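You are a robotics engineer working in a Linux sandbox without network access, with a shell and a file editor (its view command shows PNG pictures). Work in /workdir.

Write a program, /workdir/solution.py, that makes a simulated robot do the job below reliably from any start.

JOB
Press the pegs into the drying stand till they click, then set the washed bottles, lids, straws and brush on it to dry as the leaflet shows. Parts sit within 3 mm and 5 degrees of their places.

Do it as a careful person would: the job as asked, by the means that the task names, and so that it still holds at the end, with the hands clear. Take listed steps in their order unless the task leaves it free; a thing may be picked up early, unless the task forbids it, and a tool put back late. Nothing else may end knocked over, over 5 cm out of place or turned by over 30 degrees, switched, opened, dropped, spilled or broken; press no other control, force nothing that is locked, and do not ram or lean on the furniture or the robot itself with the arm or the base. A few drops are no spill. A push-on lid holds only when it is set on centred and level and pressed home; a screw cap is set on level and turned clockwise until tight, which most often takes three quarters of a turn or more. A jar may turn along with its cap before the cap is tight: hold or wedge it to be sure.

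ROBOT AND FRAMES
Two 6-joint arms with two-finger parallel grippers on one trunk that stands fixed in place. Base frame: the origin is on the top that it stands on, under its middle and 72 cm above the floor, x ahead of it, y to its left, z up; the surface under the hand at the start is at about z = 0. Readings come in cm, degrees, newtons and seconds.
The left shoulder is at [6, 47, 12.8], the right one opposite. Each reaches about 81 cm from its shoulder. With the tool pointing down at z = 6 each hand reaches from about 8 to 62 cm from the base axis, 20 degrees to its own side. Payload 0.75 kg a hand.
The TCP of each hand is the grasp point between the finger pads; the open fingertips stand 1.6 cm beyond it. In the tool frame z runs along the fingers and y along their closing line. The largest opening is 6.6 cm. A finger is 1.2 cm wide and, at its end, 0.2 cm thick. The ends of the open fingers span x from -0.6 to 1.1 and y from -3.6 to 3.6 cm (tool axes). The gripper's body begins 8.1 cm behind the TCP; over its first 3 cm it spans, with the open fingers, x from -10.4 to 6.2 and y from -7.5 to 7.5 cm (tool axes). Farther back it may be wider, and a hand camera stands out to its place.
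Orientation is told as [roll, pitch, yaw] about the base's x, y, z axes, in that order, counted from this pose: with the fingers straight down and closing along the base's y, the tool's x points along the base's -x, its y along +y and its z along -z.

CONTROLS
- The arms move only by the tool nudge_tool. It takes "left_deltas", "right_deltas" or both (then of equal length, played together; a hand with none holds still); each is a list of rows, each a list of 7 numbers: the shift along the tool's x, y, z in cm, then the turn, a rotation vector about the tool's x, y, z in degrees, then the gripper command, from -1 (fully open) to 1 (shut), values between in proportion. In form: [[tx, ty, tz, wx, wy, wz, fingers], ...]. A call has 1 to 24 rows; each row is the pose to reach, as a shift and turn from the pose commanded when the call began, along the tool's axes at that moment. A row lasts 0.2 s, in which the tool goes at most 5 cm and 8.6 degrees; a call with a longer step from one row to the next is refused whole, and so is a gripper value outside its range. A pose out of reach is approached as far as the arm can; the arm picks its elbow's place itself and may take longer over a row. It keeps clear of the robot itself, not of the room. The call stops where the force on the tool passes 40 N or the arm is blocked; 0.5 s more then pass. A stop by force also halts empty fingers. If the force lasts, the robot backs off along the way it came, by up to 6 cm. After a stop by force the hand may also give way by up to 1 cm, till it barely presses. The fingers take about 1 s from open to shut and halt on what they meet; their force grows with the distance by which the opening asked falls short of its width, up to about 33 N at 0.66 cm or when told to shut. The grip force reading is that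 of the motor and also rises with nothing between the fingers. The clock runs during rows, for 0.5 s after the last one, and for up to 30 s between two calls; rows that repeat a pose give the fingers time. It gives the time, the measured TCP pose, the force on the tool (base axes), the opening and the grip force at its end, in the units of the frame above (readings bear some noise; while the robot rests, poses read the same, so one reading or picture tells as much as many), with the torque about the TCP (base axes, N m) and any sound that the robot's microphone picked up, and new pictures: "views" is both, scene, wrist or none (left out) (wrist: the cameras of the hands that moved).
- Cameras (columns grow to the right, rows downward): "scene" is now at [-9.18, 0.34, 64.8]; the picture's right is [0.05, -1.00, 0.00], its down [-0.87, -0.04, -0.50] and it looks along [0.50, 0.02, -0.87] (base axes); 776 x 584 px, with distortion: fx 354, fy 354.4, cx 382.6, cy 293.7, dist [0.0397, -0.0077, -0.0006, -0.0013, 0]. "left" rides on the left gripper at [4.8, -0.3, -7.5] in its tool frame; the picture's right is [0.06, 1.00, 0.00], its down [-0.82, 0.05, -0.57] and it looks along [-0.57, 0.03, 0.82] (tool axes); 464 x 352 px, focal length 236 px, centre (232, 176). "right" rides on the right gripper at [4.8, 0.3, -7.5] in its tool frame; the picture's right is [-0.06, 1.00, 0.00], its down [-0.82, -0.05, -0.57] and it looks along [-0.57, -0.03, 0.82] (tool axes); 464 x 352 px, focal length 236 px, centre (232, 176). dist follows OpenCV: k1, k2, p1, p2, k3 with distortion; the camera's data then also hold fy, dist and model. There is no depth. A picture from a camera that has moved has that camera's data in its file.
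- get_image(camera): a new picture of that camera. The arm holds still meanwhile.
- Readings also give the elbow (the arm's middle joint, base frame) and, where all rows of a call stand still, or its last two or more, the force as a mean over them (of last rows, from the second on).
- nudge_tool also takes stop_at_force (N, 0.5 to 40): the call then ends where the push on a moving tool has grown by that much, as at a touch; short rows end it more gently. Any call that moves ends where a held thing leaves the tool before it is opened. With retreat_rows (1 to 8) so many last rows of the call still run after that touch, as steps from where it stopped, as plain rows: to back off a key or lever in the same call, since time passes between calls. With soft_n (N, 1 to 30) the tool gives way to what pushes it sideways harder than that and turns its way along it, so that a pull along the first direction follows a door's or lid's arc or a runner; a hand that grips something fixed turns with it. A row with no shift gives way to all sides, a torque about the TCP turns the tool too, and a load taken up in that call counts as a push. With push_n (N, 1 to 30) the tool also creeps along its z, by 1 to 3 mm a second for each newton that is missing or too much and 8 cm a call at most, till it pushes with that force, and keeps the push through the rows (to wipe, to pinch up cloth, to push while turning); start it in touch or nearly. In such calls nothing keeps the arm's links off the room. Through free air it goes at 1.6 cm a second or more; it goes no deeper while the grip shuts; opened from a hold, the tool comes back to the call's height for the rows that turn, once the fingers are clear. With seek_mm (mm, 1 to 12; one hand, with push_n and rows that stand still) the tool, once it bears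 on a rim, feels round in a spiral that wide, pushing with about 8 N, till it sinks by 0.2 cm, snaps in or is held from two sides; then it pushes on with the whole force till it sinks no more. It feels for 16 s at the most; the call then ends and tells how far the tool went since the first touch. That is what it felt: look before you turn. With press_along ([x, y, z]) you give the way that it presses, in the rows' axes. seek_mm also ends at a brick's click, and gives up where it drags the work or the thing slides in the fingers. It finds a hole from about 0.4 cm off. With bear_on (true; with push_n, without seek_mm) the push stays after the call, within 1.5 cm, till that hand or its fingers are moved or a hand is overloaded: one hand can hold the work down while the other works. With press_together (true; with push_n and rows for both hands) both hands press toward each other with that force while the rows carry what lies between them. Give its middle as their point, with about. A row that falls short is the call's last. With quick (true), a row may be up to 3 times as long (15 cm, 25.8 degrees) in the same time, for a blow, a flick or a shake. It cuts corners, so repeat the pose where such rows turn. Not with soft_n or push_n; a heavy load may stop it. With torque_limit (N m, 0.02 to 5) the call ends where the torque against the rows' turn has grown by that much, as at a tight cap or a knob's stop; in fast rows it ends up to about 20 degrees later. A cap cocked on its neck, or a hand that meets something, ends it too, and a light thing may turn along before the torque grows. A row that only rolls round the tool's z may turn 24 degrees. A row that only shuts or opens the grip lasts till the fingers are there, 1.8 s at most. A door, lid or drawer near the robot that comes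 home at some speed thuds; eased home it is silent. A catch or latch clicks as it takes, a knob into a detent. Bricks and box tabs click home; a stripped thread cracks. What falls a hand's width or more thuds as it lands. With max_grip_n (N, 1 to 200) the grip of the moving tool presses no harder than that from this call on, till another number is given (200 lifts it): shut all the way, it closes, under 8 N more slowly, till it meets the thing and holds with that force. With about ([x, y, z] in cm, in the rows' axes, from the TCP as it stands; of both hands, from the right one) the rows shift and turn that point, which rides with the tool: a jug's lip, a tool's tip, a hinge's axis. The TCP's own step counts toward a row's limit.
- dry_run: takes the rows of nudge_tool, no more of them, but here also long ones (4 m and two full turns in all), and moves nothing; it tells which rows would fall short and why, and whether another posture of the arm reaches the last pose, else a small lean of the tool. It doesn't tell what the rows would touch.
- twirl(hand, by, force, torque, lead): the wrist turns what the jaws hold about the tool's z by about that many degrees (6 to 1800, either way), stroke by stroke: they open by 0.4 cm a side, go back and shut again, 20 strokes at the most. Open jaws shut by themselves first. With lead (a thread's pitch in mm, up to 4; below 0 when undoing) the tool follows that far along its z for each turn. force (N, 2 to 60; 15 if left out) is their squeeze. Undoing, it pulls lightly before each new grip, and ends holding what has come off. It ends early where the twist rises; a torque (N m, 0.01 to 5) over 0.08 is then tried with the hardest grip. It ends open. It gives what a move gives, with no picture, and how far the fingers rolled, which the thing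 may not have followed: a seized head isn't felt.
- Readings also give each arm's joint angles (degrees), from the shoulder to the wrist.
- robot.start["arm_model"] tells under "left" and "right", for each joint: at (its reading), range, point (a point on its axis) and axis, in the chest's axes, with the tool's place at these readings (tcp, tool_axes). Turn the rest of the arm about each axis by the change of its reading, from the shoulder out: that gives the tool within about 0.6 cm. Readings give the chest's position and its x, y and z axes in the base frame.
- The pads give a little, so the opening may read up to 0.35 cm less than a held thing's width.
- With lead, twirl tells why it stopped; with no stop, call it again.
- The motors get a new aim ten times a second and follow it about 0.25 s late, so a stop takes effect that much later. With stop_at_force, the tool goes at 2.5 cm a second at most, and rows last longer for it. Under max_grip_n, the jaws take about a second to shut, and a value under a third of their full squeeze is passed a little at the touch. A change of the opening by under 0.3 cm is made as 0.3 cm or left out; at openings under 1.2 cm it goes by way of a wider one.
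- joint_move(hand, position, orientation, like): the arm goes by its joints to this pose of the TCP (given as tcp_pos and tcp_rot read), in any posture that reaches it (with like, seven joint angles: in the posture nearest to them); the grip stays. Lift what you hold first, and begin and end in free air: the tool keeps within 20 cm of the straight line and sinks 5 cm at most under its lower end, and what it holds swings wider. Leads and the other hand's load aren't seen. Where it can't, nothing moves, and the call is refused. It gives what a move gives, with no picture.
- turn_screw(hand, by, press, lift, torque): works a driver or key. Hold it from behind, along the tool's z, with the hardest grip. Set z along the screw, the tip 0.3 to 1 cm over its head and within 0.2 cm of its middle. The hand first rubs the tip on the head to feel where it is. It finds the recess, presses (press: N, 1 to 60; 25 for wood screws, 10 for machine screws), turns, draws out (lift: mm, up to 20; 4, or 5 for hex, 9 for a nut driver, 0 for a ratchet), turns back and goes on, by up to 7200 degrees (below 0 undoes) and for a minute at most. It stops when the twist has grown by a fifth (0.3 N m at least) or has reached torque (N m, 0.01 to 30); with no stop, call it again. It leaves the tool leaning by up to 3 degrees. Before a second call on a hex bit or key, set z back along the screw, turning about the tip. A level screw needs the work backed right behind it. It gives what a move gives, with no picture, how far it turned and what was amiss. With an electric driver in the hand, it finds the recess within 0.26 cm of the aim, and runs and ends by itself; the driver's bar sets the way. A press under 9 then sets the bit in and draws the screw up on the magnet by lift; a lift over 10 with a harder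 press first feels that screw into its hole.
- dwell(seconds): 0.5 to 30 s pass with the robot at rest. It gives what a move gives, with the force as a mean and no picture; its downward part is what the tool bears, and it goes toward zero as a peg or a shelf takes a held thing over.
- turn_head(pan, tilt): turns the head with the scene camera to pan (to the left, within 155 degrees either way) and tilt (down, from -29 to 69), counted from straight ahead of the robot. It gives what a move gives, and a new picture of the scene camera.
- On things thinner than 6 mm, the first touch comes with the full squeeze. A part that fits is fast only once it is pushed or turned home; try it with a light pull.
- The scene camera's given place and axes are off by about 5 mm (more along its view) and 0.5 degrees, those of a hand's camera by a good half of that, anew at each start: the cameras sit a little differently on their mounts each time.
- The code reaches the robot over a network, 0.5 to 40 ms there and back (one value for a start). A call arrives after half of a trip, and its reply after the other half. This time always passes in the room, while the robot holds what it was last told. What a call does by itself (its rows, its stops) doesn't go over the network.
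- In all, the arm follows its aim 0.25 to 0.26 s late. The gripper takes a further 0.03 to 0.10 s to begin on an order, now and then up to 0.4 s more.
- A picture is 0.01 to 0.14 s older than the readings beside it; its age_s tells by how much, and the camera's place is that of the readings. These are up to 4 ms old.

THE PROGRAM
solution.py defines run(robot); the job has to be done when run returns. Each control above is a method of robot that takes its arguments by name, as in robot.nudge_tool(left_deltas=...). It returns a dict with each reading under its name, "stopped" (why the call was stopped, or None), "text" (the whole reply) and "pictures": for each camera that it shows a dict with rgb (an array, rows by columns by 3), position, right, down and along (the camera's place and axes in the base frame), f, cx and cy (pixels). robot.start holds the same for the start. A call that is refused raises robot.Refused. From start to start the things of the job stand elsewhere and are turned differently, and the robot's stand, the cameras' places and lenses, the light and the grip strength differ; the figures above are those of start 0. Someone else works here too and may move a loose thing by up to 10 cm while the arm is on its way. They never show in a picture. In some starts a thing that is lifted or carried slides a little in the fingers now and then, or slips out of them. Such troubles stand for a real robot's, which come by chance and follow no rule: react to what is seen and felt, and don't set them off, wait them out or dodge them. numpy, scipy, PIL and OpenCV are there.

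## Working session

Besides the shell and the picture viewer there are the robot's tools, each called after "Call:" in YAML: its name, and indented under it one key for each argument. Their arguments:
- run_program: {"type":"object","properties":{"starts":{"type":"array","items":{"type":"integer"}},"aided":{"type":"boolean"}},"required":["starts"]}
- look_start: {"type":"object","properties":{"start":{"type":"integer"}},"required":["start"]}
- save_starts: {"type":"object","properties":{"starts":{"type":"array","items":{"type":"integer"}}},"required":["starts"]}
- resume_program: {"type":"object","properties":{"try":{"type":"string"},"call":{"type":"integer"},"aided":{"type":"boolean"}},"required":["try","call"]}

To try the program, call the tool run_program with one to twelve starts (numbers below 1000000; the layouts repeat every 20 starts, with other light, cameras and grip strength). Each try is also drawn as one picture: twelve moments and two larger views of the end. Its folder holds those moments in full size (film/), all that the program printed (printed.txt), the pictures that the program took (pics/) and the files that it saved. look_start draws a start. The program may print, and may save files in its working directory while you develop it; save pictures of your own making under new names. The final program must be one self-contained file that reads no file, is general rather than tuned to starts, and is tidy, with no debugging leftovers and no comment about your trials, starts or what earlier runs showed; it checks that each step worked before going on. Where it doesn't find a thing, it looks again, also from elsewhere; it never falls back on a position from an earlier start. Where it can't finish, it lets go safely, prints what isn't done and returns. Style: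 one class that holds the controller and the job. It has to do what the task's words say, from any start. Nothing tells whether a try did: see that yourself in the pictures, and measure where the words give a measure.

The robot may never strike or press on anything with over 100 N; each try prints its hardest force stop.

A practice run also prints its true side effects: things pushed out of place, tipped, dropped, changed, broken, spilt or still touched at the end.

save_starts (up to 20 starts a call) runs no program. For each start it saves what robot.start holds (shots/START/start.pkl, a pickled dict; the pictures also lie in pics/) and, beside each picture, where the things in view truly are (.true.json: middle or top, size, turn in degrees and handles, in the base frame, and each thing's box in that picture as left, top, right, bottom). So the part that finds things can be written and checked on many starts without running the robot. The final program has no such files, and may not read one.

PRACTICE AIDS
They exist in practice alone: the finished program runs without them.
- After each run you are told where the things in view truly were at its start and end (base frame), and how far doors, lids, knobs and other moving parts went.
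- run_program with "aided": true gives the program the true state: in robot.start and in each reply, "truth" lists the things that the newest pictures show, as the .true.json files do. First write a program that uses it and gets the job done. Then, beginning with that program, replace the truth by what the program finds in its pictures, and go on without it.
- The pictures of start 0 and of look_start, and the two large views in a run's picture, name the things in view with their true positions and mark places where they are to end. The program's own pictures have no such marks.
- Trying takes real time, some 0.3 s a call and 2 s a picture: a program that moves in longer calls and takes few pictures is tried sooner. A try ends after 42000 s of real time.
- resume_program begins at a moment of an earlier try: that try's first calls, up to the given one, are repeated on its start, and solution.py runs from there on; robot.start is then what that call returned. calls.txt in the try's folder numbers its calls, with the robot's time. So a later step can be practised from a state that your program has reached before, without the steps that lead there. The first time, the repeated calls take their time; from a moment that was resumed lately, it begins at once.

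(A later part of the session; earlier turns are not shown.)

```bash
cd /workdir && ls && cat build.sh rep.sh && wc -l p*.py job.py && cat solution.py && cat dropper.py && cat devrun.py
```

```text
__pycache__
build.sh
cal0.pkl
cal1.pkl
calib.py
calib2.py
dbg.py
dev.py
dev_solution.py
devrun.py
dropper.py
ed.py
geo.py
job.py
job_022.py
kin.py
mont.py
p1_base.py
p2_vision.py
p3_job.py
p4_act.py
pics
rep.sh
rows.pkl
runs
score.py
series.py
shapes.py
shots
show.py
show2.py
solution.py
start0
t1.py
t10.py
t11.py
t12.py
t13.py
t14.py
t15.py
t16.py
t17.py
t18.py
t19.py
t2.py
t20.py
t3.py
t4.py
t5.py
t6.py
t7.py
t8.py
t9.py
v
view.py
vis.py
zoom.py
cd /workdir; cat p1_base.py p2_vision.py p3_job.py p4_act.py > job.py
#!/bin/sh
# short report of a dev run
for d in runs/$1*; do echo "== $d"; grep -E "DROP|ADOPT|RESEAT|TRACE|Setback|Again|FOLLOW|SETAIM|Not done|Error|TEXT|END|missing \['" $d/log.txt | cut -c1-${W:-200}; python3 score.py $d; done
   240 p1_base.py
   399 p2_vision.py
   399 p3_job.py
   708 p4_act.py
  1746 job.py
  3492 total
import sys; sys.path.insert(0,'/workdir')
import devrun,dropper
def run(robot): devrun.go(robot,2,cls=dropper.Dropper)
from devrun import *
PLANS=[[(0,1),(9,1),(13,1)],[(3,1),(12,1),(15,1)],[(2,1),(6,1),(11,1)],[(5,1),(8,2),(14,1)],[(1,1),(4,1),(12,1)],[(7,1),(10,1),(13,1)],[(0,1),(3,1),(6,2),(12,1)],[(4,1),(9,1),(11,1),(14,1)]]
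class Dropper(Dev):
    def __init__(s,robot):
        super().__init__(robot);s.seed=int(os.getcwd().split('start')[-1]) if 'start' in os.getcwd() else int(robot.start['left_tcp_pos'][0]*100)
        s.rng=np.random.default_rng(s.seed);s.drops=list(PLANS[s.seed%8]);s.reseat=[12,14] if s.seed%2 else [];print('DROPS',os.getcwd(),s.drops)
    def fill(s,place):
        s.now=[i for i,p in enumerate(s.places) if p is place][0];super().fill(place)
    def sits(s,part,place,leeway=0.):
        r=super().sits(part,place,leeway)
        if r and getattr(s,'now',None) in s.reseat and not leeway:
            s.fake=getattr(s,'fake',0)+1
            if s.fake==2: s.fake=0;s.reseat.remove(s.now);s.say('RESEAT')
            return False
        return r
    def follow(s,hand,path,step,free=True):
        a=s.arms[hand]
        if a.load is not None and step==2.5 and (s.now,s.places[s.now].goes) in s.drops:
            s.drops.remove((s.now,s.places[s.now].goes))
            fine=subdivide(hand,np.vstack([a.angles,path]),2.5,6);k=int(len(fine)*s.rng.random()*.98)+1
            super().follow(hand,fine[:k],step,free)
            s.say('DROP',a.load.kind.name,'from',s.middle(a.load),'axis',s.where(a.load)[:3,2])
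            g=float(np.clip(1-2*(a.opening+1)/6.6,-1,1))
            s.robot.nudge_tool(**{hand+'_deltas':[[0]*6+[g]]*4});s.robot.nudge_tool(**{hand+'_deltas':[[0]*6+[1]]*2})
            path=fine[k-1:]
        super().follow(hand,path,step,free)
    def adopt(s,views,body,T):
        r=super().adopt(views,body,T)
        if r and s.robot.n>30: s.say('ADOPT',body.kind.name,middle(s,body),'tilt %.0f'%angle_between(s.where(body)[:3,2],Z),[(t['centre'],t['tilt']) for t in s.robot.truth or [] if same(body,t['name']) and length(middle(s,body)-t['centre'])<5])
        return r
import sys,traceback,os
from dbg import *
class Proxy:
    def __init__(s,robot): s.r=robot;s.start=robot.start;s.Refused=robot.Refused;s.n=0;s.truth=robot.start.get('truth');s.last=robot.start
    def __getattr__(s,name):
        f=getattr(s.r,name)
        def call(**k):
            r=f(**k);s.n+=1;s.last=r
            if r.get('truth'): s.truth=r['truth']
            odd=[l for l in r['text'].split('\n') if not l.startswith(('left_','right_','chest','head','clock','left joints','right joints','stops so far','picture','taken')) and l.strip()]
            if odd: print(f'   [{s.n}] TEXT',odd)
            return r
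        return call
class Dev(DryingStandJob):
    loud=1;upto=99
    def say(s,*a): print(f'[{s.robot.n} {s.reading["clock"]:.0f}s]',*a)
    def keep(s,views,tag):
        ims=[overlay(s,v) for v in views]
        H=max(i.shape[0] for i in ims)
        cv2.imwrite(f'o{s.robot.n:04d}_{tag}.jpg',np.hstack([np.pad(i,((0,H-i.shape[0]),(0,0),(0,0))) for i in ims])[...,::-1],[1,90])
    def look(s,*names):
        v=super().look(*names)
        if s.loud>1 or True:
            state=pickle.dumps({k:x for k,x in vars(s).items() if k not in('robot','reading')})
            pics={n:dict(p,rgb=cv2.imencode('.png',p['rgb'],[16,1])[1]) for n,p in s.reading['pictures'].items() if n in names}
            pickle.dump((state,pics,names,{k:x for k,x in s.reading.items() if k!='pictures'}),open(f's{s.robot.n:04d}.pkl','wb'))
        return v
    def fit(s,views,nodes,focus):
        t=super().fit(views,nodes,focus);s.tally=t;return t
    def observe(s,views,focus=(),alone=False):
        r=super().observe(views,focus,alone)
        if s.loud>1 or r[1]: s.say('  obs',[(b.kind.name,)+tuple(round(float(x),2) for x in s.tally.get(b.number,(0,0))) for b in focus],'wrong',[(s.nodes[n].kind.name,n) for n in r[1]])
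        return r
    def glide(s,hand,tool,step=1.2,free=True):
        try: super().glide(hand,tool,step,free)
        finally:
            a=s.arms[hand]
            if s.loud>1:
                if a.load and getattr(s,'goal',None): o,t=s.offset_from(a.load,s.goal);s.say('  glide',(s.where(a)-tool)[:3,3],'off',o,'%.1f'%t,s.force(hand))
                else: s.say('  glide',(s.where(a)-tool)[:3,3],s.force(hand))
    def follow(s,hand,path,step,free=True):
        a=s.arms[hand];q0=a.angles.copy()
        try: super().follow(hand,path,step,free)
        except RuntimeError: s.say('FOLLOW',hand,'from',q0.round(),'goal',path[-1].round(1),'at',a.angles.round(1),s.force(hand),'n',len(path));raise
        if free: pickle.dump((hand,q0,path[-1],a.aim,a.angles,a.way,a.load and a.load.kind.name,a.bias),open('follow.pkl','ab'))
    def plan(s,part,place):
        t=time.time();p=super().plan(part,place);g=invert(s.where(part))@p.pick
        s.say('PLAN',part.kind.name,p.hand,'cost %.1f h %.1f lean %.0f'%(p.cost,p.height,angle_between(g[:3,2],-Z)*np.sign(-g[2,0])),'at',s.middle(part),'q',s.joints(p.hand,p.pick).round(),s.joints(p.hand,p.put).round(),'' if p.goal.kind else p.goal.pose[:3,3],'%.1fs'%(time.time()-t));return p
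    def inspect(s,hand,part,goal):
        s.goal=goal;o,t=super().inspect(hand,part,goal)
        s.say('  held' if s.arms[hand].load else 'FREE '+part.kind.name,o,'%.1f'%t,*(['p %.1f s %.1f'%(np.degrees(np.arctan2(part.pose[0,2],-part.pose[2,2])),np.degrees(part.pose[1,2])),part.pose[:3,3],'w',s.arms[hand].opening] if s.arms[hand].load else ['stand',s.where(s.stand)[:2,3]]),s.true(part));return o,t
    def put(s,hand,goal):
        s.goal=goal
        try: super().put(hand,goal)
        finally: s.goal=None
    def true(s,part):
        T=[t for t in getattr(s.robot,'truth',None) or [] if same(part,t['name'])]
        if not T: return ''
        t=min(T,key=lambda t:length(middle(s,part)-t['centre']));st=[x for x in s.robot.truth if 'stand base' in x['name']]
        rel=(np.array(t['centre'])-st[0]['centre']+2.4*Z)@turn(2,st[0]['yaw']) if st else ''
        return f"TRUE {rel} tilt {t['tilt']}"
    def press(s,hand,point,force):
        l=carry(invert(s.where(s.arms[hand])),point[None]);super().press(hand,point,force);s.say('  press',force,carry(s.where(s.arms[hand]),l)[0]-point,s.force(hand))
    def check(s,places):
        try: super().check(places)
        finally:
            for p in places:
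                q=p.part or min((b for b in s.parts if b.kind is p.kind),key=lambda b:length(s.offset_from(b,p)[0]))
                o,t=s.offset_from(q,p);s.say('CHECK',p.kind.name,p.part is not None,o,'%.1f'%t,s.true(q))
    def attempt(s,step,*a):
        def wrapped(*a):
            try: step(*a)
            except Exception as e:
                s.say('TRACE',' > '.join(f.name for f in traceback.extract_tb(e.__traceback__) if f.filename.endswith('job.py')));raise
        return super().attempt(wrapped,*a)
    def set_aim(s,hand,aim):
        a=s.arms[hand];q=a.angles.copy();super().set_aim(hand,aim)
        if abs(a.angles-q).max()>1.5: s.say('SETAIM moved',hand,q,a.angles)
    def calibrate(s):
        super().calibrate()
        for h,a in s.arms.items(): s.say(h,a.offset,np.degrees(np.sqrt(np.diag(s.covariance)[a.slot])))
        s.say('missing',[b.kind.name for b in s.parts if not b.found])
def go(robot,loud=1,cls=Dev,f=None,resume=None):
    real=sys.stdout;sys.stdout=open("log.txt","w",1);t=time.time()
    if resume:
        j,v=restore(*resume,cls=cls);j.robot=Proxy(robot);j.robot.n=resume[1];j.read(robot.start);j.resumed_views=v
        for a,b in zip(j.places,j.leaflet()): vars(a).update({k:x for k,x in vars(b).items() if k not in('part','support')})
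    else: j=cls(Proxy(robot))
    j.loud=loud
    try: (f or cls.run)(j)
    except Exception: traceback.print_exc(limit=-4,file=sys.stdout)
    j.say("END real %.0fs"%(time.time()-t));sys.stdout=real;print("".join(open("log.txt").readlines()[-2:]));return j
def restore(run,n,cls=Dev):
    f=glob.glob(f'/workdir/runs/{run}/s{n:04d}.pkl')[0];state,pics,names,reading=pickle.load(open(f,'rb'))
    j=cls.__new__(cls);vars(j).update(pickle.loads(state));j.reading=reading;j.robot=Record(n=n);j.loud=2
    K={k.name:k for k in [STAND,TALL_PEG,MUSHROOM_PEG,*BOTTLES,*LIDS,BRUSH,STRAW]}
    for a in j.arms.values(): vars(a).setdefault('close',False)
    vars(j).setdefault('tried',[]);vars(j).setdefault('poor_views',[]);vars(j).setdefault('refuted',[])
    for a,b in zip(j.places,j.leaflet()): vars(a).update({k:x for k,x in vars(b).items() if k not in('part','support')})
    for b in [j.stand]+j.parts: vars(b).setdefault('glimpsed',False)
    for b in [j.stand]+j.parts+j.places: b.kind=K[b.kind.name]
    return j,[develop(dict(pics[n],rgb=cv2.imdecode(pics[n]['rgb'],1)),j.cameras[n]) for n in names]
```

```bash
cd /workdir && cat p1_base.py
```

```text
"""Assembles the drying stand and loads it as its leaflet shows.

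One Kalman filter holds the errors of the arms and cameras and the pose of every part; it is fed by fitting the
parts' outlines to the pictures. Grips and paths are planned on that estimate, and every step is checked against new
pictures and readings. Lengths are in cm and angles in degrees; poses are 4 x 4 matrices.
"""
from contextlib import suppress
from types import SimpleNamespace as Record

import cv2
import numpy as np

X, Y, Z = np.eye(3)


# ---------------------------------------------------------------- poses

def turn(axis, degrees):
    """Rotations about the coordinate axis 0, 1 or 2."""
    c, s = np.cos(np.radians(degrees)), np.sin(np.radians(degrees))
    i, j = (axis + 1) % 3, (axis + 2) % 3
    R = np.zeros(np.shape(c) + (3, 3))
    R[..., axis, axis], R[..., i, i], R[..., j, j], R[..., j, i], R[..., i, j] = 1, c, c, s, -s
    return R


def pose(R=np.eye(3), t=np.zeros(3)):
    T = np.zeros(np.broadcast(np.asarray(R)[..., 0, 0], np.asarray(t)[..., 0]).shape + (4, 4))
    T[..., :3, :3], T[..., :3, 3], T[..., 3, 3] = R, t, 1
    return T


def invert(T):
    R = T[..., :3, :3].swapaxes(-1, -2)
    return pose(R, -(R @ T[..., :3, 3:])[..., 0])


def carry(T, points):
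    """Points (n, 3) moved by one or many poses."""
    return points @ T[..., :3, :3].swapaxes(-1, -2) + T[..., None, :3, 3]


def adjoint(T):
    """Takes a small shift and turn (radians) along the axes of T to the frame that T is given in."""
    R = T[:3, :3]
    return np.block([[R, np.cross(T[:3, 3], R.T).T], [np.zeros((3, 3)), R]])


def rotation_vector(R):
    return np.degrees(cv2.Rodrigues(np.ascontiguousarray(R))[0].ravel())


def pointing(azimuth, tilt):
    """The rotation whose z leans from upright by tilt toward azimuth and whose y stays level."""
    return turn(2, azimuth) @ turn(1, tilt)


def length(v):
    return np.linalg.norm(v, axis=-1)


def angle_between(a, b):
    return np.degrees(np.arctan2(length(np.cross(a, b)), (a * b).sum(-1)))


# ---------------------------------------------------------------- arms

SIDE = {'left': -1, 'right': 1}
TOOL_DOWN = np.diag([-1., 1., -1.])
UPPER_ARM, FOREARM, HAND = np.array([5.955, 0., 30.]), 30., 19.98
JOINT_LOW = np.array([-100., -60., 22., -172., 12., -172.])  # the wrist is always bent the same way
JOINT_HIGH = np.array([120., 67., 170., 172., 123., 172.])
JOINT_WEIGHTS = np.array([1, 1.5, 1.5, .3, .5, .2])  # how much each joint's turn lengthens a way
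STIFFNESS = np.array([330., 230., 230., 46., 150., 25.])  # N m per radian
FULL_OPENING = 6.6
FINGERTIP = np.array([.7, 0., 1.6])  # where the shut fingers press when they lean

# The arm as balls (x, y, z, radius) in the tool frame; a finger's y counts from its pad.
FINGER_BALLS = np.array([(.25 + side * spread, y, z, r) for side in (-1, 1) for spread, y, z, r in (
    (.3, .15, 1.3, .3), (.4, .3, .65, .35), (.5, .4, 0, .45), (.65, .5, -.8, .55), (.8, .65, -1.8, .7),
    (1.1, .85, -3.1, .9), (1.4, 1.1, -4.6, 1.2))] + [(.25, 1.2, -6.2, 1.7)])
HAND_BALLS = np.array([(.2, y, -8.1, 1.9) for y in np.linspace(-6.2, 6.2, 7)] + [
    (5.2, 0, -7.9, 1.3), (-4.7, 0, -11.7, 1.8), (-8.2, 0, -11.4, 2.9),
    (-.7, 0, -11, 3.3), (0, 0, -15, 3.3), (0, 0, -19.5, 3.6)])
LINK_STEPS = np.linspace(.14, 1, 7)[:, None]
BALL_RADII = np.r_[FINGER_BALLS[:, 3], FINGER_BALLS[:, 3], HAND_BALLS[:, 3], np.full(2 * len(LINK_STEPS), 3.6)]
IS_FINGER = np.arange(len(BALL_RADII)) < 2 * len(FINGER_BALLS)


def forward(hand, q):
    """Tool pose, elbow, wrist and joint axes in the shoulder's frame for joint angles (..., 6)."""
    side = SIDE[hand]
    upper = turn(2, side * q[..., 0]) @ turn(1, q[..., 1])
    fore = upper @ turn(1, q[..., 2]) @ turn(2, side * q[..., 3])
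    R = fore @ turn(1, q[..., 4]) @ turn(2, side * q[..., 5])
    elbow = upper @ UPPER_ARM
    wrist = elbow + FOREARM * fore[..., 2]
    axes = [side * Z, upper[..., 1], upper[..., 1], side * fore[..., 2], fore[..., 1], side * R[..., 2]]
    return Record(tool=pose(R, wrist + HAND * R[..., 2]), elbow=elbow, wrist=wrist, axes=axes)


def joint_twists(chain):
    """The motion of the tool, as a twist about the shoulder, per radian of each joint."""
    points = [np.zeros(3), np.zeros(3), chain.elbow, chain.wrist, chain.wrist, chain.wrist]
    return np.c_[np.cross(points, chain.axes), chain.axes].T


def inverse(hand, T):
    """Joint angles for tool poses in the shoulder's frame; NaN where a pose is out of reach."""
    side, upper = SIDE[hand], length(UPPER_ARM)
    wrist = T[..., :3, 3] - HAND * T[..., :3, 2]
    waist = np.degrees(np.arctan2(wrist[..., 1], wrist[..., 0]))
    cosine = (length(wrist) ** 2 - upper ** 2 - FOREARM ** 2) / (2 * upper * FOREARM)
    bend = np.arccos(np.where(abs(cosine) < 1, cosine, np.nan))
    lean = np.arctan2(length(wrist[..., :2]), wrist[..., 2])
    lean = lean - np.arctan2(FOREARM * np.sin(bend), upper + FOREARM * np.cos(bend))
    crook = np.arctan2(UPPER_ARM[0], UPPER_ARM[2])
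    M = pointing(waist, np.degrees(lean + bend)).swapaxes(-1, -2) @ T[..., :3, :3]
    return np.degrees(np.stack([
        side * np.radians(waist), lean - crook, bend + crook, side * np.arctan2(M[..., 1, 2], M[..., 0, 2]),
        np.arccos(M[..., 2, 2].clip(-1, 1)), side * np.arctan2(M[..., 2, 1], -M[..., 2, 0])], -1))


def arm_balls(chain, opening):
    """Middles of the balls that stand for the arm, in the shoulder's frame."""
    finger = FINGER_BALLS[:, :3] + Y * opening / 2
    hand = carry(chain.tool, np.vstack([finger, finger * [1, -1, 1], HAND_BALLS[:, :3]]))
    elbow, wrist = chain.elbow[..., None, :], chain.wrist[..., None, :]
    return np.concatenate([hand, wrist + (elbow - wrist) * LINK_STEPS, elbow * (1 - LINK_STEPS)], -2)


def dead_zone(hand, q):
    """Middle and half width of the band in which each joint may rest off its aim, from weight and friction."""
    chain = forward(hand, q)
    outward = turn(2, SIDE[hand] * q[..., 0])[..., 0]
    grip = chain.wrist + 8 * chain.tool[..., :3, 2]
    load = .098 * ((.7 * chain.elbow + .3 * chain.wrist + .8 * grip) * outward).sum(-1)[..., None]
    shoulder = np.eye(6)[1]
    return [0, .17, .43, 0, .12, 0] + .19 * load * shoulder, [.17, .42, .43, .14, .23, .17] + .11 * abs(load) * shoulder


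def subdivide(hand, path, step, twist):
    """A joint path with points put in, so that the tool goes at most step cm and twist degrees between two."""
    points = []
    for a, b in zip(path, path[1:]):
        tools = forward(hand, np.linspace(a, b, 9)).tool
        hops = invert(tools[:-1]) @ tools[1:]
        angles = np.degrees(np.arccos(((np.trace(hops, axis1=1, axis2=2) - 2) / 2).clip(-1, 1)))
        count = max(8 * length(hops[:, :3, 3]).max() / step, max(8 * angles.max(), abs(b - a).max()) / twist)
        points.append(np.linspace(a, b, int(count) + 2)[1:])
    return np.vstack(points)


# ---------------------------------------------------------------- parts

NONE, GREEN, TEAL, ORANGE, RED, BLUE, WHITE, DARK, PALE, GREY, BRISTLES, SHADED = range(12)
COLOUR_NAMES = {TEAL: 'teal', ORANGE: 'orange', RED: 'red'}
STAND_HALF, STAND_RIM, STAND_FLOOR, SOCKET_TOP = np.array([15.5, 8.5]), 1.95, .65, 2.2
BACK_ROW, FRONT_ROW = ([(x, y) for x in (-10.8, -2.4, 6.)] for y in (4.3, -4.3))
SMALL_TUBES, BIG_TUBE = [(12.4, y) for y in (.8, -2.6, -6.)], (12.4, 5.4)
SMALL_TUBE_TOP, BIG_TUBE_TOP, TUBE_FLOOR = 3.78, 4.8, .8


def solid(profile, colours, at=(0., 0.)):
    """A solid of revolution from its profile (height, radius) and the colour of each strip between two points."""
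    h, r = np.array(profile, float).T
    dh, dr = np.diff(h), np.diff(r)
    dh = np.where(abs(dh) < 1e-3, 1e-3, dh)
    slant = np.hypot(dh, dr)
    return Record(h=h, r=r, dh=dh, dr=dr, slant=slant, colour=np.broadcast_to(colours, dh.shape),
                  at=np.array([*at, 0.]))


def tube(at, radius, top, bore, chamfer, colour):
    profile = [(STAND_FLOOR, 0), (STAND_FLOOR, radius), (top, radius), (top, bore + chamfer), (top - chamfer, bore),
               (STAND_FLOOR + .05, bore), (STAND_FLOOR + .05, 0)]
    return solid(profile, [colour] * 4 + [DARK] * 2, at)


def part(name, colour, profile, hull, rests, lies, grips, leans, squeeze, spare=1.8, extras=()):
    """A kind of part, with its origin at the end that goes onto the stand.

    hull: cylinders (from, to, radius) that enclose it; rests: tilts at which it may be found; lies: tilts at which
    to lay it down; grips: heights at which to take it, the best first; leans: angles between fingers and axis, the
    best first; squeeze: grip force; spare: how much wider than the part the fingers open.
    """
    shape = solid(profile, colour)
    return Record(name=name, colour=colour, solids=[shape, *extras], hull=np.array(hull, float), rests=rests,
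                  lies=lies, grips=grips, leans=leans, squeeze=squeeze, spare=spare, top=shape.h.max(),
                  anchor=Z * shape.h.max() / 2)


STAND = Record(
    name='stand', colour=GREEN, rests=[0], anchor=np.array([*BIG_TUBE, 3.]),
    solids=[tube(at, 1., SOCKET_TOP, .51, .18, GREY) for at in BACK_ROW + FRONT_ROW]
    + [tube(at, .87, SMALL_TUBE_TOP, .42, .2, GREEN) for at in SMALL_TUBES]
    + [tube(BIG_TUBE, 1.17, BIG_TUBE_TOP, .64, .21, GREEN)])
TALL_PEG = part(
    'tall peg', GREEN,
    [(1.2, 0), (1.2, 2), (1.56, 2), (1.56, 1.36), (2, 1.36), (3.2, .48), (11.9, .48), (12, .38), (12, 0)],
    hull=[(0, 1.2, .5), (1.2, 1.6, 2), (1.6, 2.8, 1.4), (2.8, 12, .5)], rests=[0, 98, 40], lies=[98],
    grips=[5, 6.5, 8, 10], leans=[35, 45, 25, 55, 65, -35, -50], squeeze=33)
MUSHROOM_PEG = part(
    'mushroom peg', GREEN,
    [(1.2, 0), (1.2, .98), (1.55, .98), (1.55, .49), (5.22, .49), (5.22, 1.53), (6.15, 1.53), (6.15, 0)],
    hull=[(0, 5.2, .5), (1.2, 1.6, 1), (5.2, 6.2, 1.55)], rests=[0, 82, 180], lies=[82],
    grips=[5.7], leans=[25, 35, 45, 55, 65, 125, 145, -30, -45], squeeze=33)
BOTTLES = [part(
    f'{COLOUR_NAMES[colour]} bottle', colour,
    [(0, 0), (0, 1.77), (1.92, 1.77), (3.45, 2.54), (13.8, 2.54), (13.95, 2.39), (13.95, 0)],
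    hull=[(0, 2.5, 1.9), (2.5, 14, 2.56)], rests=[180, 90, 0], lies=[90],
    grips=[9.5, 11.5, 7.5, 5.5], leans=[55, 65, 45, 35, -125, -115, -135, -45, 135], squeeze=20)
    for colour in (TEAL, ORANGE, RED)]
LIDS = [part(
    f'{COLOUR_NAMES[colour]} lid', colour,
    [(0, 0), (0, 2.2), (2.04, 2.2), (2.16, 2.08), (2.16, .6), (3.14, .6), (3.24, .5), (3.24, 0)],
    hull=[(0, 2.16, 2.22), (2.16, 3.24, .6)], rests=[0, 146, 90, 180], lies=[0, 90],
    grips=[1.4, 1.], leans=[30, 40, 20, 50, 60, 10, -20, -35, -125, -145, 135], squeeze=15)
    for colour in (TEAL, ORANGE, RED)]
BRUSH = part(
    'brush', BLUE, [(0, 0), (0, .33), (.25, .58), (12.6, .58), (12.85, .33), (12.85, 0)],
    hull=[(0, 13, .6), (13, 18.6, 1.5)], rests=[86, 94], lies=[86],
    grips=[8.5, 9.5, 7.5], leans=[55, 65, 50, -45, -55, 35], squeeze=25,
    extras=[solid([(13.2, 0), (13.2, 1.4), (18.4, 1.4), (18.4, 0)], BRISTLES)])
STRAW = part(
    'straw', WHITE, [(0, 0), (0, .4), (13.9, .4), (13.9, 0)], hull=[(0, 13.9, .42)], rests=[90], lies=[90],
    grips=[8.5, 10, 7], leans=[55, 65, 50, -45, -55, 35], squeeze=12, spare=.9)
END_FOR_END = pose(turn(1, 180), Z * STRAW.top)  # a straw may go in either way


def resting_height(kind, tilt):
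    """How high a part's origin is when the part rests on a level top at this tilt."""
    c, s = np.cos(np.radians(tilt)), np.sin(np.radians(tilt))
    return -(kind.hull[:, :2] * c - kind.hull[:, 2:] * s).min()


def grip_pose(height, lean, depth):
    """The tool in a part's frame, with the part's axis this deep beyond the TCP."""
    return pose(turn(1, -lean) @ TOOL_DOWN, Z * height) @ pose(t=[-.3, 0, -depth])
```

```bash
cd /workdir && cat p2_vision.py
```

```text
# ---------------------------------------------------------------- pictures

# For each colour: a mix of red, green and blue that falls off at the edge of such a thing.
MIX = {GREEN: (-.5, 1, -.5), TEAL: (-1, .5, .5), ORANGE: (.55, 0, -1), RED: (.6, -1.1, .5), BLUE: (-.5, -.5, 1),
       WHITE: (.1, .3, .6), SHADED: (-.15, .3, .85), DARK: (-.3, -.5, -.2), PALE: (-.65, 0, 1)}
# Middle and half width of the hue, and the least saturation.
HUES = {GREEN: (92, 34, .33), TEAL: (176, 22, .3), ORANGE: (26, 13, .66), RED: (356, 16, .42), BLUE: (220, 18, .42)}
# Of two colours that meet, the one of higher rank is searched for.
RANK = np.array([0, 3, 3, 2, 3, 3, 1, 4, 0, 0, 0])
CORNERS = np.array([[x, y, z] for x in (-1, 1) for y in (-1, 1) for z in (0, 1)], float)
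# The edges of a finger that its camera sees, as (x, y from the pad, z), and a point inside the finger.
FINGER_EDGES = np.array([[(-.18, 0, 1.6), (-.87, 0, -2.5)], [(.83, 0, 1.6), (-.18, 0, 1.6)],
                         [(.83, .13, 1.6), (1.52, 1.21, -1.5)]])
FINGER_INSIDE = np.array([.5, .5, 0])


def develop(picture, node):
    """A picture without lens distortion, as maps of how much each pixel is like each colour."""
    f, c = np.array([picture['f'], picture.get('fy', picture['f'])]), np.array([picture['cx'], picture['cy']])
    rgb = picture['rgb']
    if 'dist' in picture:
        rgb = cv2.undistort(rgb, np.array([[f[0], 0, c[0]], [0, f[1], c[1]], Z]), np.array(picture['dist'], float))
    smooth = cv2.GaussianBlur(rgb.astype(np.float32), (0, 0), .6)
    hue, saturation, value = cv2.split(cv2.cvtColor(smooth, cv2.COLOR_RGB2HSV))
    like = {}
    for colour, (middle, half, least) in HUES.items():
        like[colour] = (((half - abs((hue - middle + 180) % 360 - 180)) / 6 + .5).clip(0, 1)
                        * ((saturation - least) / .12 + .5).clip(0, 1) * ((value * saturation - 10) / 8).clip(0, 1))
    like[PALE] = like[WHITE] = like[SHADED] = ((.34 - saturation) / .12 + .5).clip(0, 1) * ((value - 50) / 20).clip(0, 1)
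    return Record(node=node, f=f, c=c, size=np.array(rgb.shape[1::-1]), rgb=rgb, like=like, value=value,
                  level={colour: smooth @ np.float32(mix) for colour, mix in MIX.items()},
                  black=np.float32((value < 62) & (saturation < .4)),
                  wood=np.float32((abs(hue - 33) < 14) & (abs(saturation - .48) < .17)))


def sample(image, uv):
    flat = uv.reshape(len(uv), -1, 2).astype(np.float32)
    return cv2.remap(image, flat, None, cv2.INTER_LINEAR, borderMode=cv2.BORDER_REPLICATE).reshape(uv.shape[:-1])


def project(view, points):
    """Pixels and depths of points."""
    local = (points - view.t) @ view.R
    return local[..., :2] / np.maximum(local[..., 2:], .5) * view.f + view.c, local[..., 2]


def in_frame(view, points):
    uv, depth = project(view, points)
    return (depth > 2) & ((uv > 4) & (uv < view.size - 5)).all(-1)


def rays(view, uv):
    return np.c_[(uv - view.c) / view.f, np.ones(len(uv))] @ view.R.T


def on_level(view, uv, height):
    direction = rays(view, uv)
    return view.t + direction * (height - view.t[2]) / np.minimum(direction[:, 2:], -1e-3)


def stage(view, kind, T, owner=None):
    """The solids of a thing at the pose T that may show in a view, each with its box in the picture."""
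    staged = []
    for shape in kind.solids:
        frame, width = T @ pose(t=shape.at), shape.r.max()
        uv, depth = project(view, carry(frame, CORNERS * [width, width, np.ptp(shape.h)] + Z * shape.h.min()))
        if depth.max() > 1 and (uv.max(0) > -40).all() and (uv.min(0) < view.size + 40).all():
            staged.append(Record(shape=shape, frame=frame, eye=(view.t - frame[:3, 3]) @ frame[:3, :3], owner=owner,
                                 low=uv.min(0), high=uv.max(0), scale=view.f[0] / max(depth.mean(), 4)))
    return staged


def cast(view, uv, staged):
    """Depth and colour of the nearest staged solid at each pixel."""
    directions, depth, colour = rays(view, uv), np.full(len(uv), 1e3), np.zeros(len(uv), int)
    for item in staged:
        inside = np.flatnonzero(((uv >= item.low) & (uv <= item.high)).all(1))
        if not len(inside):
            continue
        shape, eye, d = item.shape, item.eye, directions[inside] @ item.frame[:3, :3]
        start, slope = shape.h[:-1], shape.dr / shape.dh
        radius = shape.r[:-1] + slope * (eye[2] - start)
        a = (d[:, :2] ** 2).sum(1)[:, None] - (slope * d[:, 2:]) ** 2
        b = (d[:, :2] @ eye[:2])[:, None] - slope * radius * d[:, 2:]
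        square = b * b - a * (eye[:2] @ eye[:2] - radius ** 2)
        root = np.sqrt(square.clip(0))
        t = np.stack([-b - root, -b + root]) / np.where(abs(a) < 1e-12, 1e-12, a)
        along = (eye[2] + t * d[:, 2:] - start) / shape.dh
        t = np.where((square > 0) & (t > .5) & (along >= 0) & (along <= 1), t, 1e3).min(0)
        nearer = t.min(1) < depth[inside]
        depth[inside[nearer]], colour[inside[nearer]] = t.min(1)[nearer], shape.colour[t.argmin(1)[nearer]]
    return depth, colour


def outline(item, gap):
    """Points and tangents on the rims and flanks where a staged solid may show an edge."""
    shape, eye = item.shape, item.eye
    away, toward = np.hypot(eye[0], eye[1]) + 1e-9, np.arctan2(eye[1], eye[0])
    swing = shape.dh * away
    facing = -shape.dr * (eye[2] - shape.h[:-1]) - shape.dh * shape.r[:-1]
    points, tangents = [np.zeros((0, 3))], [np.zeros((0, 3))]
    for i in np.flatnonzero(shape.r > .05):
        count = int(np.clip(2 * np.pi * shape.r[i] * item.scale / gap, 10, 48))
        angle = (np.arange(count) + .5) * 2 * np.pi / count
        below, above = (swing[k] * np.cos(angle) + facing[k] > 0 for k in (i - 1, i))
        angle = angle[(below | above) if shape.colour[i - 1] != shape.colour[i] else below != above] + toward
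        c, s = np.cos(angle), np.sin(angle)
        points.append(np.c_[shape.r[i] * c, shape.r[i] * s, 0 * c + shape.h[i]])
        tangents.append(np.c_[-s, c, 0 * c])
    for k in np.flatnonzero(abs(facing) < abs(swing)):
        count = int(min(shape.slant[k] * item.scale / gap + .5, 32))
        share = (np.arange(count)[:, None] + .5) / max(count, 1)
        for angle in toward + np.arccos(-facing[k] / swing[k]) * np.array([1, -1]):
            radial = X * np.cos(angle) + Y * np.sin(angle)
            along = radial * shape.dr[k] + Z * shape.dh[k]
            points.append(radial * shape.r[k] + Z * shape.h[k] + share * along)
            tangents.append(np.tile(along, (count, 1)))
    return carry(item.frame, np.vstack(points)), np.vstack(tangents) @ item.frame[:3, :3].T


def picture_normals(view, points, tangents):
    normals = (np.cross(tangents, points - view.t) @ view.R)[:, :2]
    return normals / (length(normals)[:, None] + 1e-12)


def select(edges, keep):
    return Record(**{name: values[keep] for name, values in vars(edges).items()})


def join(groups):
    return Record(**{name: np.concatenate([vars(edges)[name] for edges in groups]) for name in vars(groups[0])})


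def solid_edges(view, staged, owners, gap=4.):
    """Visible points where a colour of the owners' solids ends, with outward normals in the picture."""
    points, tangents, owner = [np.zeros((0, 3))], [np.zeros((0, 3))], []
    for item in staged:
        if item.owner in owners:
            on, along = outline(item, gap)
            points.append(on)
            tangents.append(along)
            owner += [item.owner] * len(on)
    points, tangents = np.vstack(points), np.vstack(tangents)
    normals, (uv, depth) = picture_normals(view, points, tangents), project(view, points)
    probes = np.vstack([uv + step * normals for step in (-.1, .1, -1.6, 1.6)])
    nearest, colours = (values.reshape(4, len(uv)) for values in cast(view, probes, staged))
    flip = RANK[colours[1]] > RANK[colours[0]]
    inner, outer, far_inner, far_outer = np.where(flip, colours[[1, 0, 3, 2]], colours)
    keep = (in_frame(view, points) & (inner != outer) & (RANK[inner] > 0) & (far_inner == inner) & (far_outer != inner)
            & (abs(nearest[:2].min(0) - depth) < .45) & (colours != BRISTLES).all(0))
    normals = np.where(flip[:, None], -normals, normals)
    # the flank of an upright white thing may be darker than what is behind it
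    inner = np.where((inner == WHITE) & (abs(tangents[:, 2]) > .4 * length(tangents)), SHADED, inner)
    return select(Record(points=points, normals=normals, colour=inner, owner=np.array(owner, int)), keep)


def line_edges(view, lines, inside, colour, owner, count):
    """Edge points along straight lines (n, 2, 3), with their normals turned away from a point inside."""
    along = lines[:, 1:] - lines[:, :1]
    points = (lines[:, :1] + np.linspace(.06, .94, count)[:, None] * along).reshape(-1, 3)
    normals = picture_normals(view, points, np.repeat(along[:, 0], count, 0))
    outward = project(view, points)[0] - project(view, points + .01 * (inside - points))[0]
    normals = normals * np.sign((outward * normals).sum(1))[:, None]
    edges = Record(points=points, normals=normals, colour=np.full(len(points), colour), owner=np.full(len(points), owner))
    return select(edges, in_frame(view, points))


def rim_edges(view, T, owner):
    """The outline of the stand's base: its foot on the sides that face the camera, its rim on the others."""
    corners = np.array([(1, 1), (1, -1), (-1, -1), (-1, 1), (1, 1)]) * STAND_HALF
    eye, lines = carry(invert(T), view.t[None])[0], []
    for a, b in zip(corners, corners[1:]):
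        height = 0 if (eye[:2] - a) @ (a + b) > 0 else STAND_RIM
        lines.append(carry(T, np.array([[*a, height], [*b, height]])))
    return line_edges(view, np.array(lines), T[:3, 3] + Z * STAND_FLOOR, PALE, owner, 18)


def finger_edges(view, tool, opening, owner):
    groups = []
    for mirror in ([1, 1, 1], [1, -1, 1]):
        lines, inside = (carry(tool, (p + Y * opening / 2) * mirror) for p in (FINGER_EDGES, FINGER_INSIDE[None]))
        groups.append(line_edges(view, lines, inside, DARK, owner, 14))
    return join(groups)


def behind_balls(eye, points, middles, radii):
    """Which points a ball hides from the eye; the eye's own housing does not count."""
    distance, middles = length(points - eye), middles - eye
    along = (points - eye) / distance[:, None] @ middles.T
    nearest = np.minimum(along.clip(0), distance[:, None])
    gap = length(middles) ** 2 - 2 * nearest * along + nearest ** 2
    return ((gap < radii ** 2) & (length(middles) > radii + .8)).any(1)


def contrast(view, uv, edges, inset):
    """How much each edge point, tried at the pixels uv (tries, points, 2), looks like such an edge: up to 1."""
    score = np.zeros(uv.shape[:-1])
    for colour in np.unique(edges.colour):
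        chosen = edges.colour == colour
        step = edges.normals[chosen] * inset * (2 if colour == PALE else 1)
        inner, outer = uv[:, chosen] - step, uv[:, chosen] + step
        if colour in (WHITE, DARK):
            ratio = np.log((sample(view.value, inner) + 10) / (sample(view.value, outer) + 10))
            found = -ratio / .5 if colour == DARK else (ratio / .25).clip(-1, 1) * sample(view.like[WHITE], inner)
        elif colour == SHADED:
            ratio = np.log(sample(view.level[colour], inner).clip(10) / sample(view.level[colour], outer).clip(10))
            found = (np.maximum(ratio, -.6 * ratio) / .25).clip(0, 1) * sample(view.like[colour], inner)
        else:
            found = sample(view.like[colour], inner)
            if colour in COLOUR_NAMES:
                band = .4 * view.f[0] / project(view, edges.points[chosen])[1][:, None]
                found = np.maximum(found, .8 * sample(view.like[colour], uv[:, chosen] - edges.normals[chosen] * band))
            found -= sample(view.like[colour], outer)
        score[:, chosen] = found.clip(-.3, 1)
    return score


def best_peak(falls, gate, steps, limit):
    """The step at which a profile falls off most, among those that the gate lets pass, and whether there is one."""
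    peak = (falls[2] >= falls[1:4].max(0)) & (falls[2] > 2.5) & (gate > .35) & (abs(steps) <= limit)
    score = peak * np.sqrt(falls[2].clip(0)) * gate * np.exp(-(steps / limit) ** 2)
    best, rows = score.argmax(1), np.arange(len(score))
    before, top, after = falls[::2, rows, best]
    between = (before - after) / np.minimum(2 * (before + after - 2 * top), -1e-6)
    return steps[best] + between.clip(-.5, .5), score[rows, best] > 0


def find_edges(view, edges, reach):
    """Pixels along each normal to the best edge within reach, and whether there is one."""
    def at(values, outward):
        return np.roll(values, -int(2 * outward), 1)[:, 8:-8]

    def slopes(values):
        return np.array([at(values, shift - 1) - at(values, shift + 1) for shift in (-1, -.5, 0, .5, 1)])

    uv, depth = project(view, edges.points)
    offset, found = np.zeros(len(uv)), np.zeros(len(uv), bool)
    for colour in np.unique(edges.colour):
        chosen = np.flatnonzero(edges.colour == colour)
        normals, limit = edges.normals[chosen, None], reach[chosen, None]
        steps = np.arange(-np.ceil(limit.max()) - 4, np.ceil(limit.max()) + 4.1, .5)
        line, aside = uv[chosen, None] + steps[:, None] * normals, normals[..., ::-1] * [.6, -.6]
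        level, value, like = ((sample(image, line + aside) + sample(image, line - aside)) / 2 for image in (
            view.level[colour], view.value, view.like.get(colour, view.value)))
        falls, brighter, steps = slopes(level), at(value, -1.5) / at(value, 1.5).clip(1), steps[8:-8]
        if colour == DARK:
            gate = ((.75 - brighter) / .15).clip(0, 1)
        elif colour == SHADED:
            ratio = np.log(at(level, -1.5).clip(10) / at(level, 1.5).clip(10))
            falls, gate = falls * np.sign(ratio), at(like, -1.5) * ((np.maximum(ratio, -.7 * ratio) - .04) / .1).clip(0, 1)
        else:
            gate = np.maximum(at(like, -1.5), at(like, -2))
            if colour in HUES:  # a glossy flank looks pale at its very edge
                gate = np.maximum(gate, .7 * at(like, -4))
            gate *= ((brighter - 1.06) / .1).clip(0, 1) if colour == WHITE else 1 - .8 * at(like, 2)
            if colour != PALE:
                drop = (at(level, -1.5) - at(level, 2)) / (abs(at(level, -1.5)) + 5)
                gate *= (drop / (.15 if colour == WHITE else .5)).clip(0, 1)
        offset[chosen], found[chosen] = best_peak(falls, gate, steps, limit)
        if colour in HUES:  # from close by the pale band is wide, and its edge may show in brightness alone
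            band = .6 * view.f[0] / depth[chosen, None, None]
            within = np.max([sample(view.like[colour], line - share * band * normals) for share in (.5, 1)], 0)
            falls = np.maximum(falls, .4 * abs(slopes(value)))
            second, there = best_peak(falls, at(within, 0) * (1 - at(like, 2)) * (band[..., 0] > 7), steps, limit)
            offset[chosen], found[chosen] = np.where(found[chosen], offset[chosen], second), found[chosen] | there
    return offset, found


def pixel_motion(view, points):
    """How the pixels of points move (points, 2, 6) with a twist of the points."""
    local = (points - view.t) @ view.R
    slope = np.concatenate([np.tile(np.eye(2), (len(local), 1, 1)), -local[:, :2, None] / local[:, 2:, None]], 2)
    slope = slope * view.f[:, None] / local[:, 2:, None] @ view.R.T
    return np.concatenate([slope, np.cross(points[:, None], slope)], 2)


def kind_edges(view, kind, T, gap):
    """The edges that a lone thing of this kind would show at the pose T."""
    edges = solid_edges(view, stage(view, kind, T, 0), [0], gap)
    if kind is STAND:
        return join([select(edges, edges.colour == GREEN), rim_edges(view, T, 0)])
    return edges


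def match(view, kind, pixels):
    """For each way that a kind can rest: how well it fits with its anchor on the best of these pixels."""
    results = []
    for tilt in kind.rests:
        reach = 30 if kind is STAND else kind.top * abs(np.sin(np.radians(tilt)))
        for azimuth in np.linspace(0, 180 if kind is STRAW else 360, int(min(5 * reach + 1, 72)), endpoint=False):
            R = pointing(azimuth, tilt)
            anchor = R @ kind.anchor
            spots = on_level(view, pixels, anchor[2] + (0 if kind is STAND else resting_height(kind, tilt) + .5)) - anchor
            middle = spots.mean(0)
            edges = kind_edges(view, kind, pose(R, middle), 6)
            if len(edges.points) < 10:
                continue
            uv = project(view, edges.points + (spots - middle)[:, None])[0]
            score = contrast(view, uv, edges, 2.5 if kind is STRAW else 2).mean(1)
            if kind is STRAW:  # a bright line that goes on beyond the straw's ends is a rim
                flanks = select(edges, abs((edges.points - middle) @ R[:, 2] - kind.top / 2) > kind.top / 2 - 2.5)
                beyond = flanks.points + np.sign((flanks.points - middle - anchor) @ R[:, 2])[:, None] * 3 * R[:, 2]
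                if len(beyond):
                    uv = project(view, beyond + (spots - middle)[:, None])[0]
                    score -= .7 * contrast(view, uv, flanks, 2.5).clip(0).mean(1)
            for best in np.argsort(-score)[:2]:
                results.append(Record(score=score[best], pose=pose(R, spots[best]), size=len(edges.points),
                                      usual=tilt == kind.rests[0]))
    return results


def roughness(view, points):
    """How speckled the picture is round these points."""
    speckle = abs(np.log(view.value + 10) - cv2.GaussianBlur(np.log(view.value + 10), (0, 0), 1.5))
    return np.median(sample(speckle, project(view, points)[0][None]))


# ---------------------------------------------------------------- the room

SHOULDERS = {hand: np.array([6., -47. * side, 12.8]) for hand, side in SIDE.items()}
TABLE_LOW, TABLE_HIGH = np.array([-7., -56.]), np.array([66., 65.])
LEAFLET_CORNER, LEAFLET_TOP = np.array([44., 20.]), 33.  # the hands keep out of the table's far left corner
TABLE_GRID = np.array([(x, y, 0.) for x in range(-4, 62) for y in range(-42, 42)])
LOOKOUTS = [np.array([x, y, 0.]) for x in (12, 30, 48) for y in (-38, -13, 13, 38)]
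RIM_HEIGHT = 1.9  # of the trays and the stand; only fingers go lower
TALLEST = 15.  # of all that may stand on the trays
# The robot's own fixed parts as cylinders (one end, other end, radius).
ROBOT_FRAME = [((1, 0, 0), (1, 0, 3), 5.5), ((1, 0, 0), (-12, 0, 64), 3.5)] + [
    ((6, y, 0), (6, y, top), radius) for y in (47, -47) for top, radius in ((2, 11.5), (13, 10.3))]


def cylinder_gaps(points, cylinders):
    """Distance of points (..., 3) from the nearest cylinder (middle, axis, half length, radius, rounding)."""
    middle, axis, (half, radius, rounding) = cylinders[:, :3], cylinders[:, 3:6], cylinders[:, 6:].T
    along = points @ axis.T - (middle * axis).sum(1)
    square = (points ** 2).sum(-1)[..., None] - 2 * points @ middle.T + (middle ** 2).sum(1)
    across, along = np.sqrt((square - along ** 2).clip(0)) - radius, abs(along) - half
    return (np.hypot(across.clip(0), along.clip(0)) + np.maximum(across, along).clip(None, 0) - rounding).min(-1)


def cylinder(a, b, radius):
    a, b = np.array(a, float), np.array(b, float)
    return [*(a + b) / 2, *(b - a) / length(b - a), length(b - a) / 2, radius, 0]


def hull_at(kind, T):
    """The cylinders that enclose a thing at the pose T."""
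    if kind is STAND:
        pieces = [(shape.at, shape.at + Z * shape.h.max(), shape.r.max()) for shape in STAND.solids]
    else:
        pieces = [(Z * low, Z * high, radius) for low, high, radius in kind.hull]
    return [cylinder(*carry(T, np.array([a, b])), radius) for a, b, radius in pieces]


def surface_balls(kind):
    """Small balls (x, y, z, radius) that stand for a carried part."""
    balls = []
    for low, high, radius in kind.hull:
        ring = turn(2, np.arange(0, 360, 45))[:, :2, 0] * (radius - .4) if radius > .7 else [(0, 0)]
        for z in np.linspace(low + .2, high - .2, int((high - low) / (2 if radius > .7 else 1)) + 2):
            balls += [(x, y, z, min(radius, .55)) for x, y in ring]
    return np.array(balls)


def posture_cost(q):
    """Infinite outside the joint ranges, and higher near their ends and near a straight elbow or wrist."""
    room = np.minimum(q - JOINT_LOW, JOINT_HIGH - q)
    cost = (np.exp(-np.nan_to_num(room).clip(0) / [4, 4, 9, 6, 10, 6]) * [2, 2, 12, 2, 4, 2]).sum(-1)
    cost += (q[..., 3] / 100) ** 2 + (q[..., 5] / 200) ** 2
    return np.where((room > 0).all(-1), cost, np.inf)



def find_route(ends, advance, random):
    """Grows a tree of clear moves from each end till they meet, and cuts the corners of the route found."""
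    def grow(tree, target):
        branch = min(tree, key=lambda branch: length((branch[-1] - target) * JOINT_WEIGHTS))
        path, arrived = advance([branch[-1], target])
        if len(path):
            tree.append(branch + [path[-1] if arrived else path[len(path) * 3 // 4]])
        return arrived

    trees = [[[end]] for end in ends]
    for step in range(400):
        near, far = trees[step % 2], trees[1 - step % 2]
        stride = random.normal([0, -4, 0, 0, 0, 0], [14, 12, 12, 25, 16, 25])
        grow(near, (near[random.integers(len(near))][-1] + stride).clip(JOINT_LOW + 12, JOINT_HIGH - 8))
        if grow(far, near[-1][-1]):
            break
    else:
        return None
    route = np.array(trees[0][-1] + trees[1][-1][-2::-1])
    for _ in range(60):
        legs = np.sort(random.integers(len(route) - 1, size=2))
        cut = route[legs] + random.random((2, 1)) * (route[legs + 1] - route[legs])
        if legs[0] < legs[1] and advance(cut)[1]:
            route = np.vstack([route[:legs[0] + 1], cut, route[legs[1] + 1:]])
    return route
```

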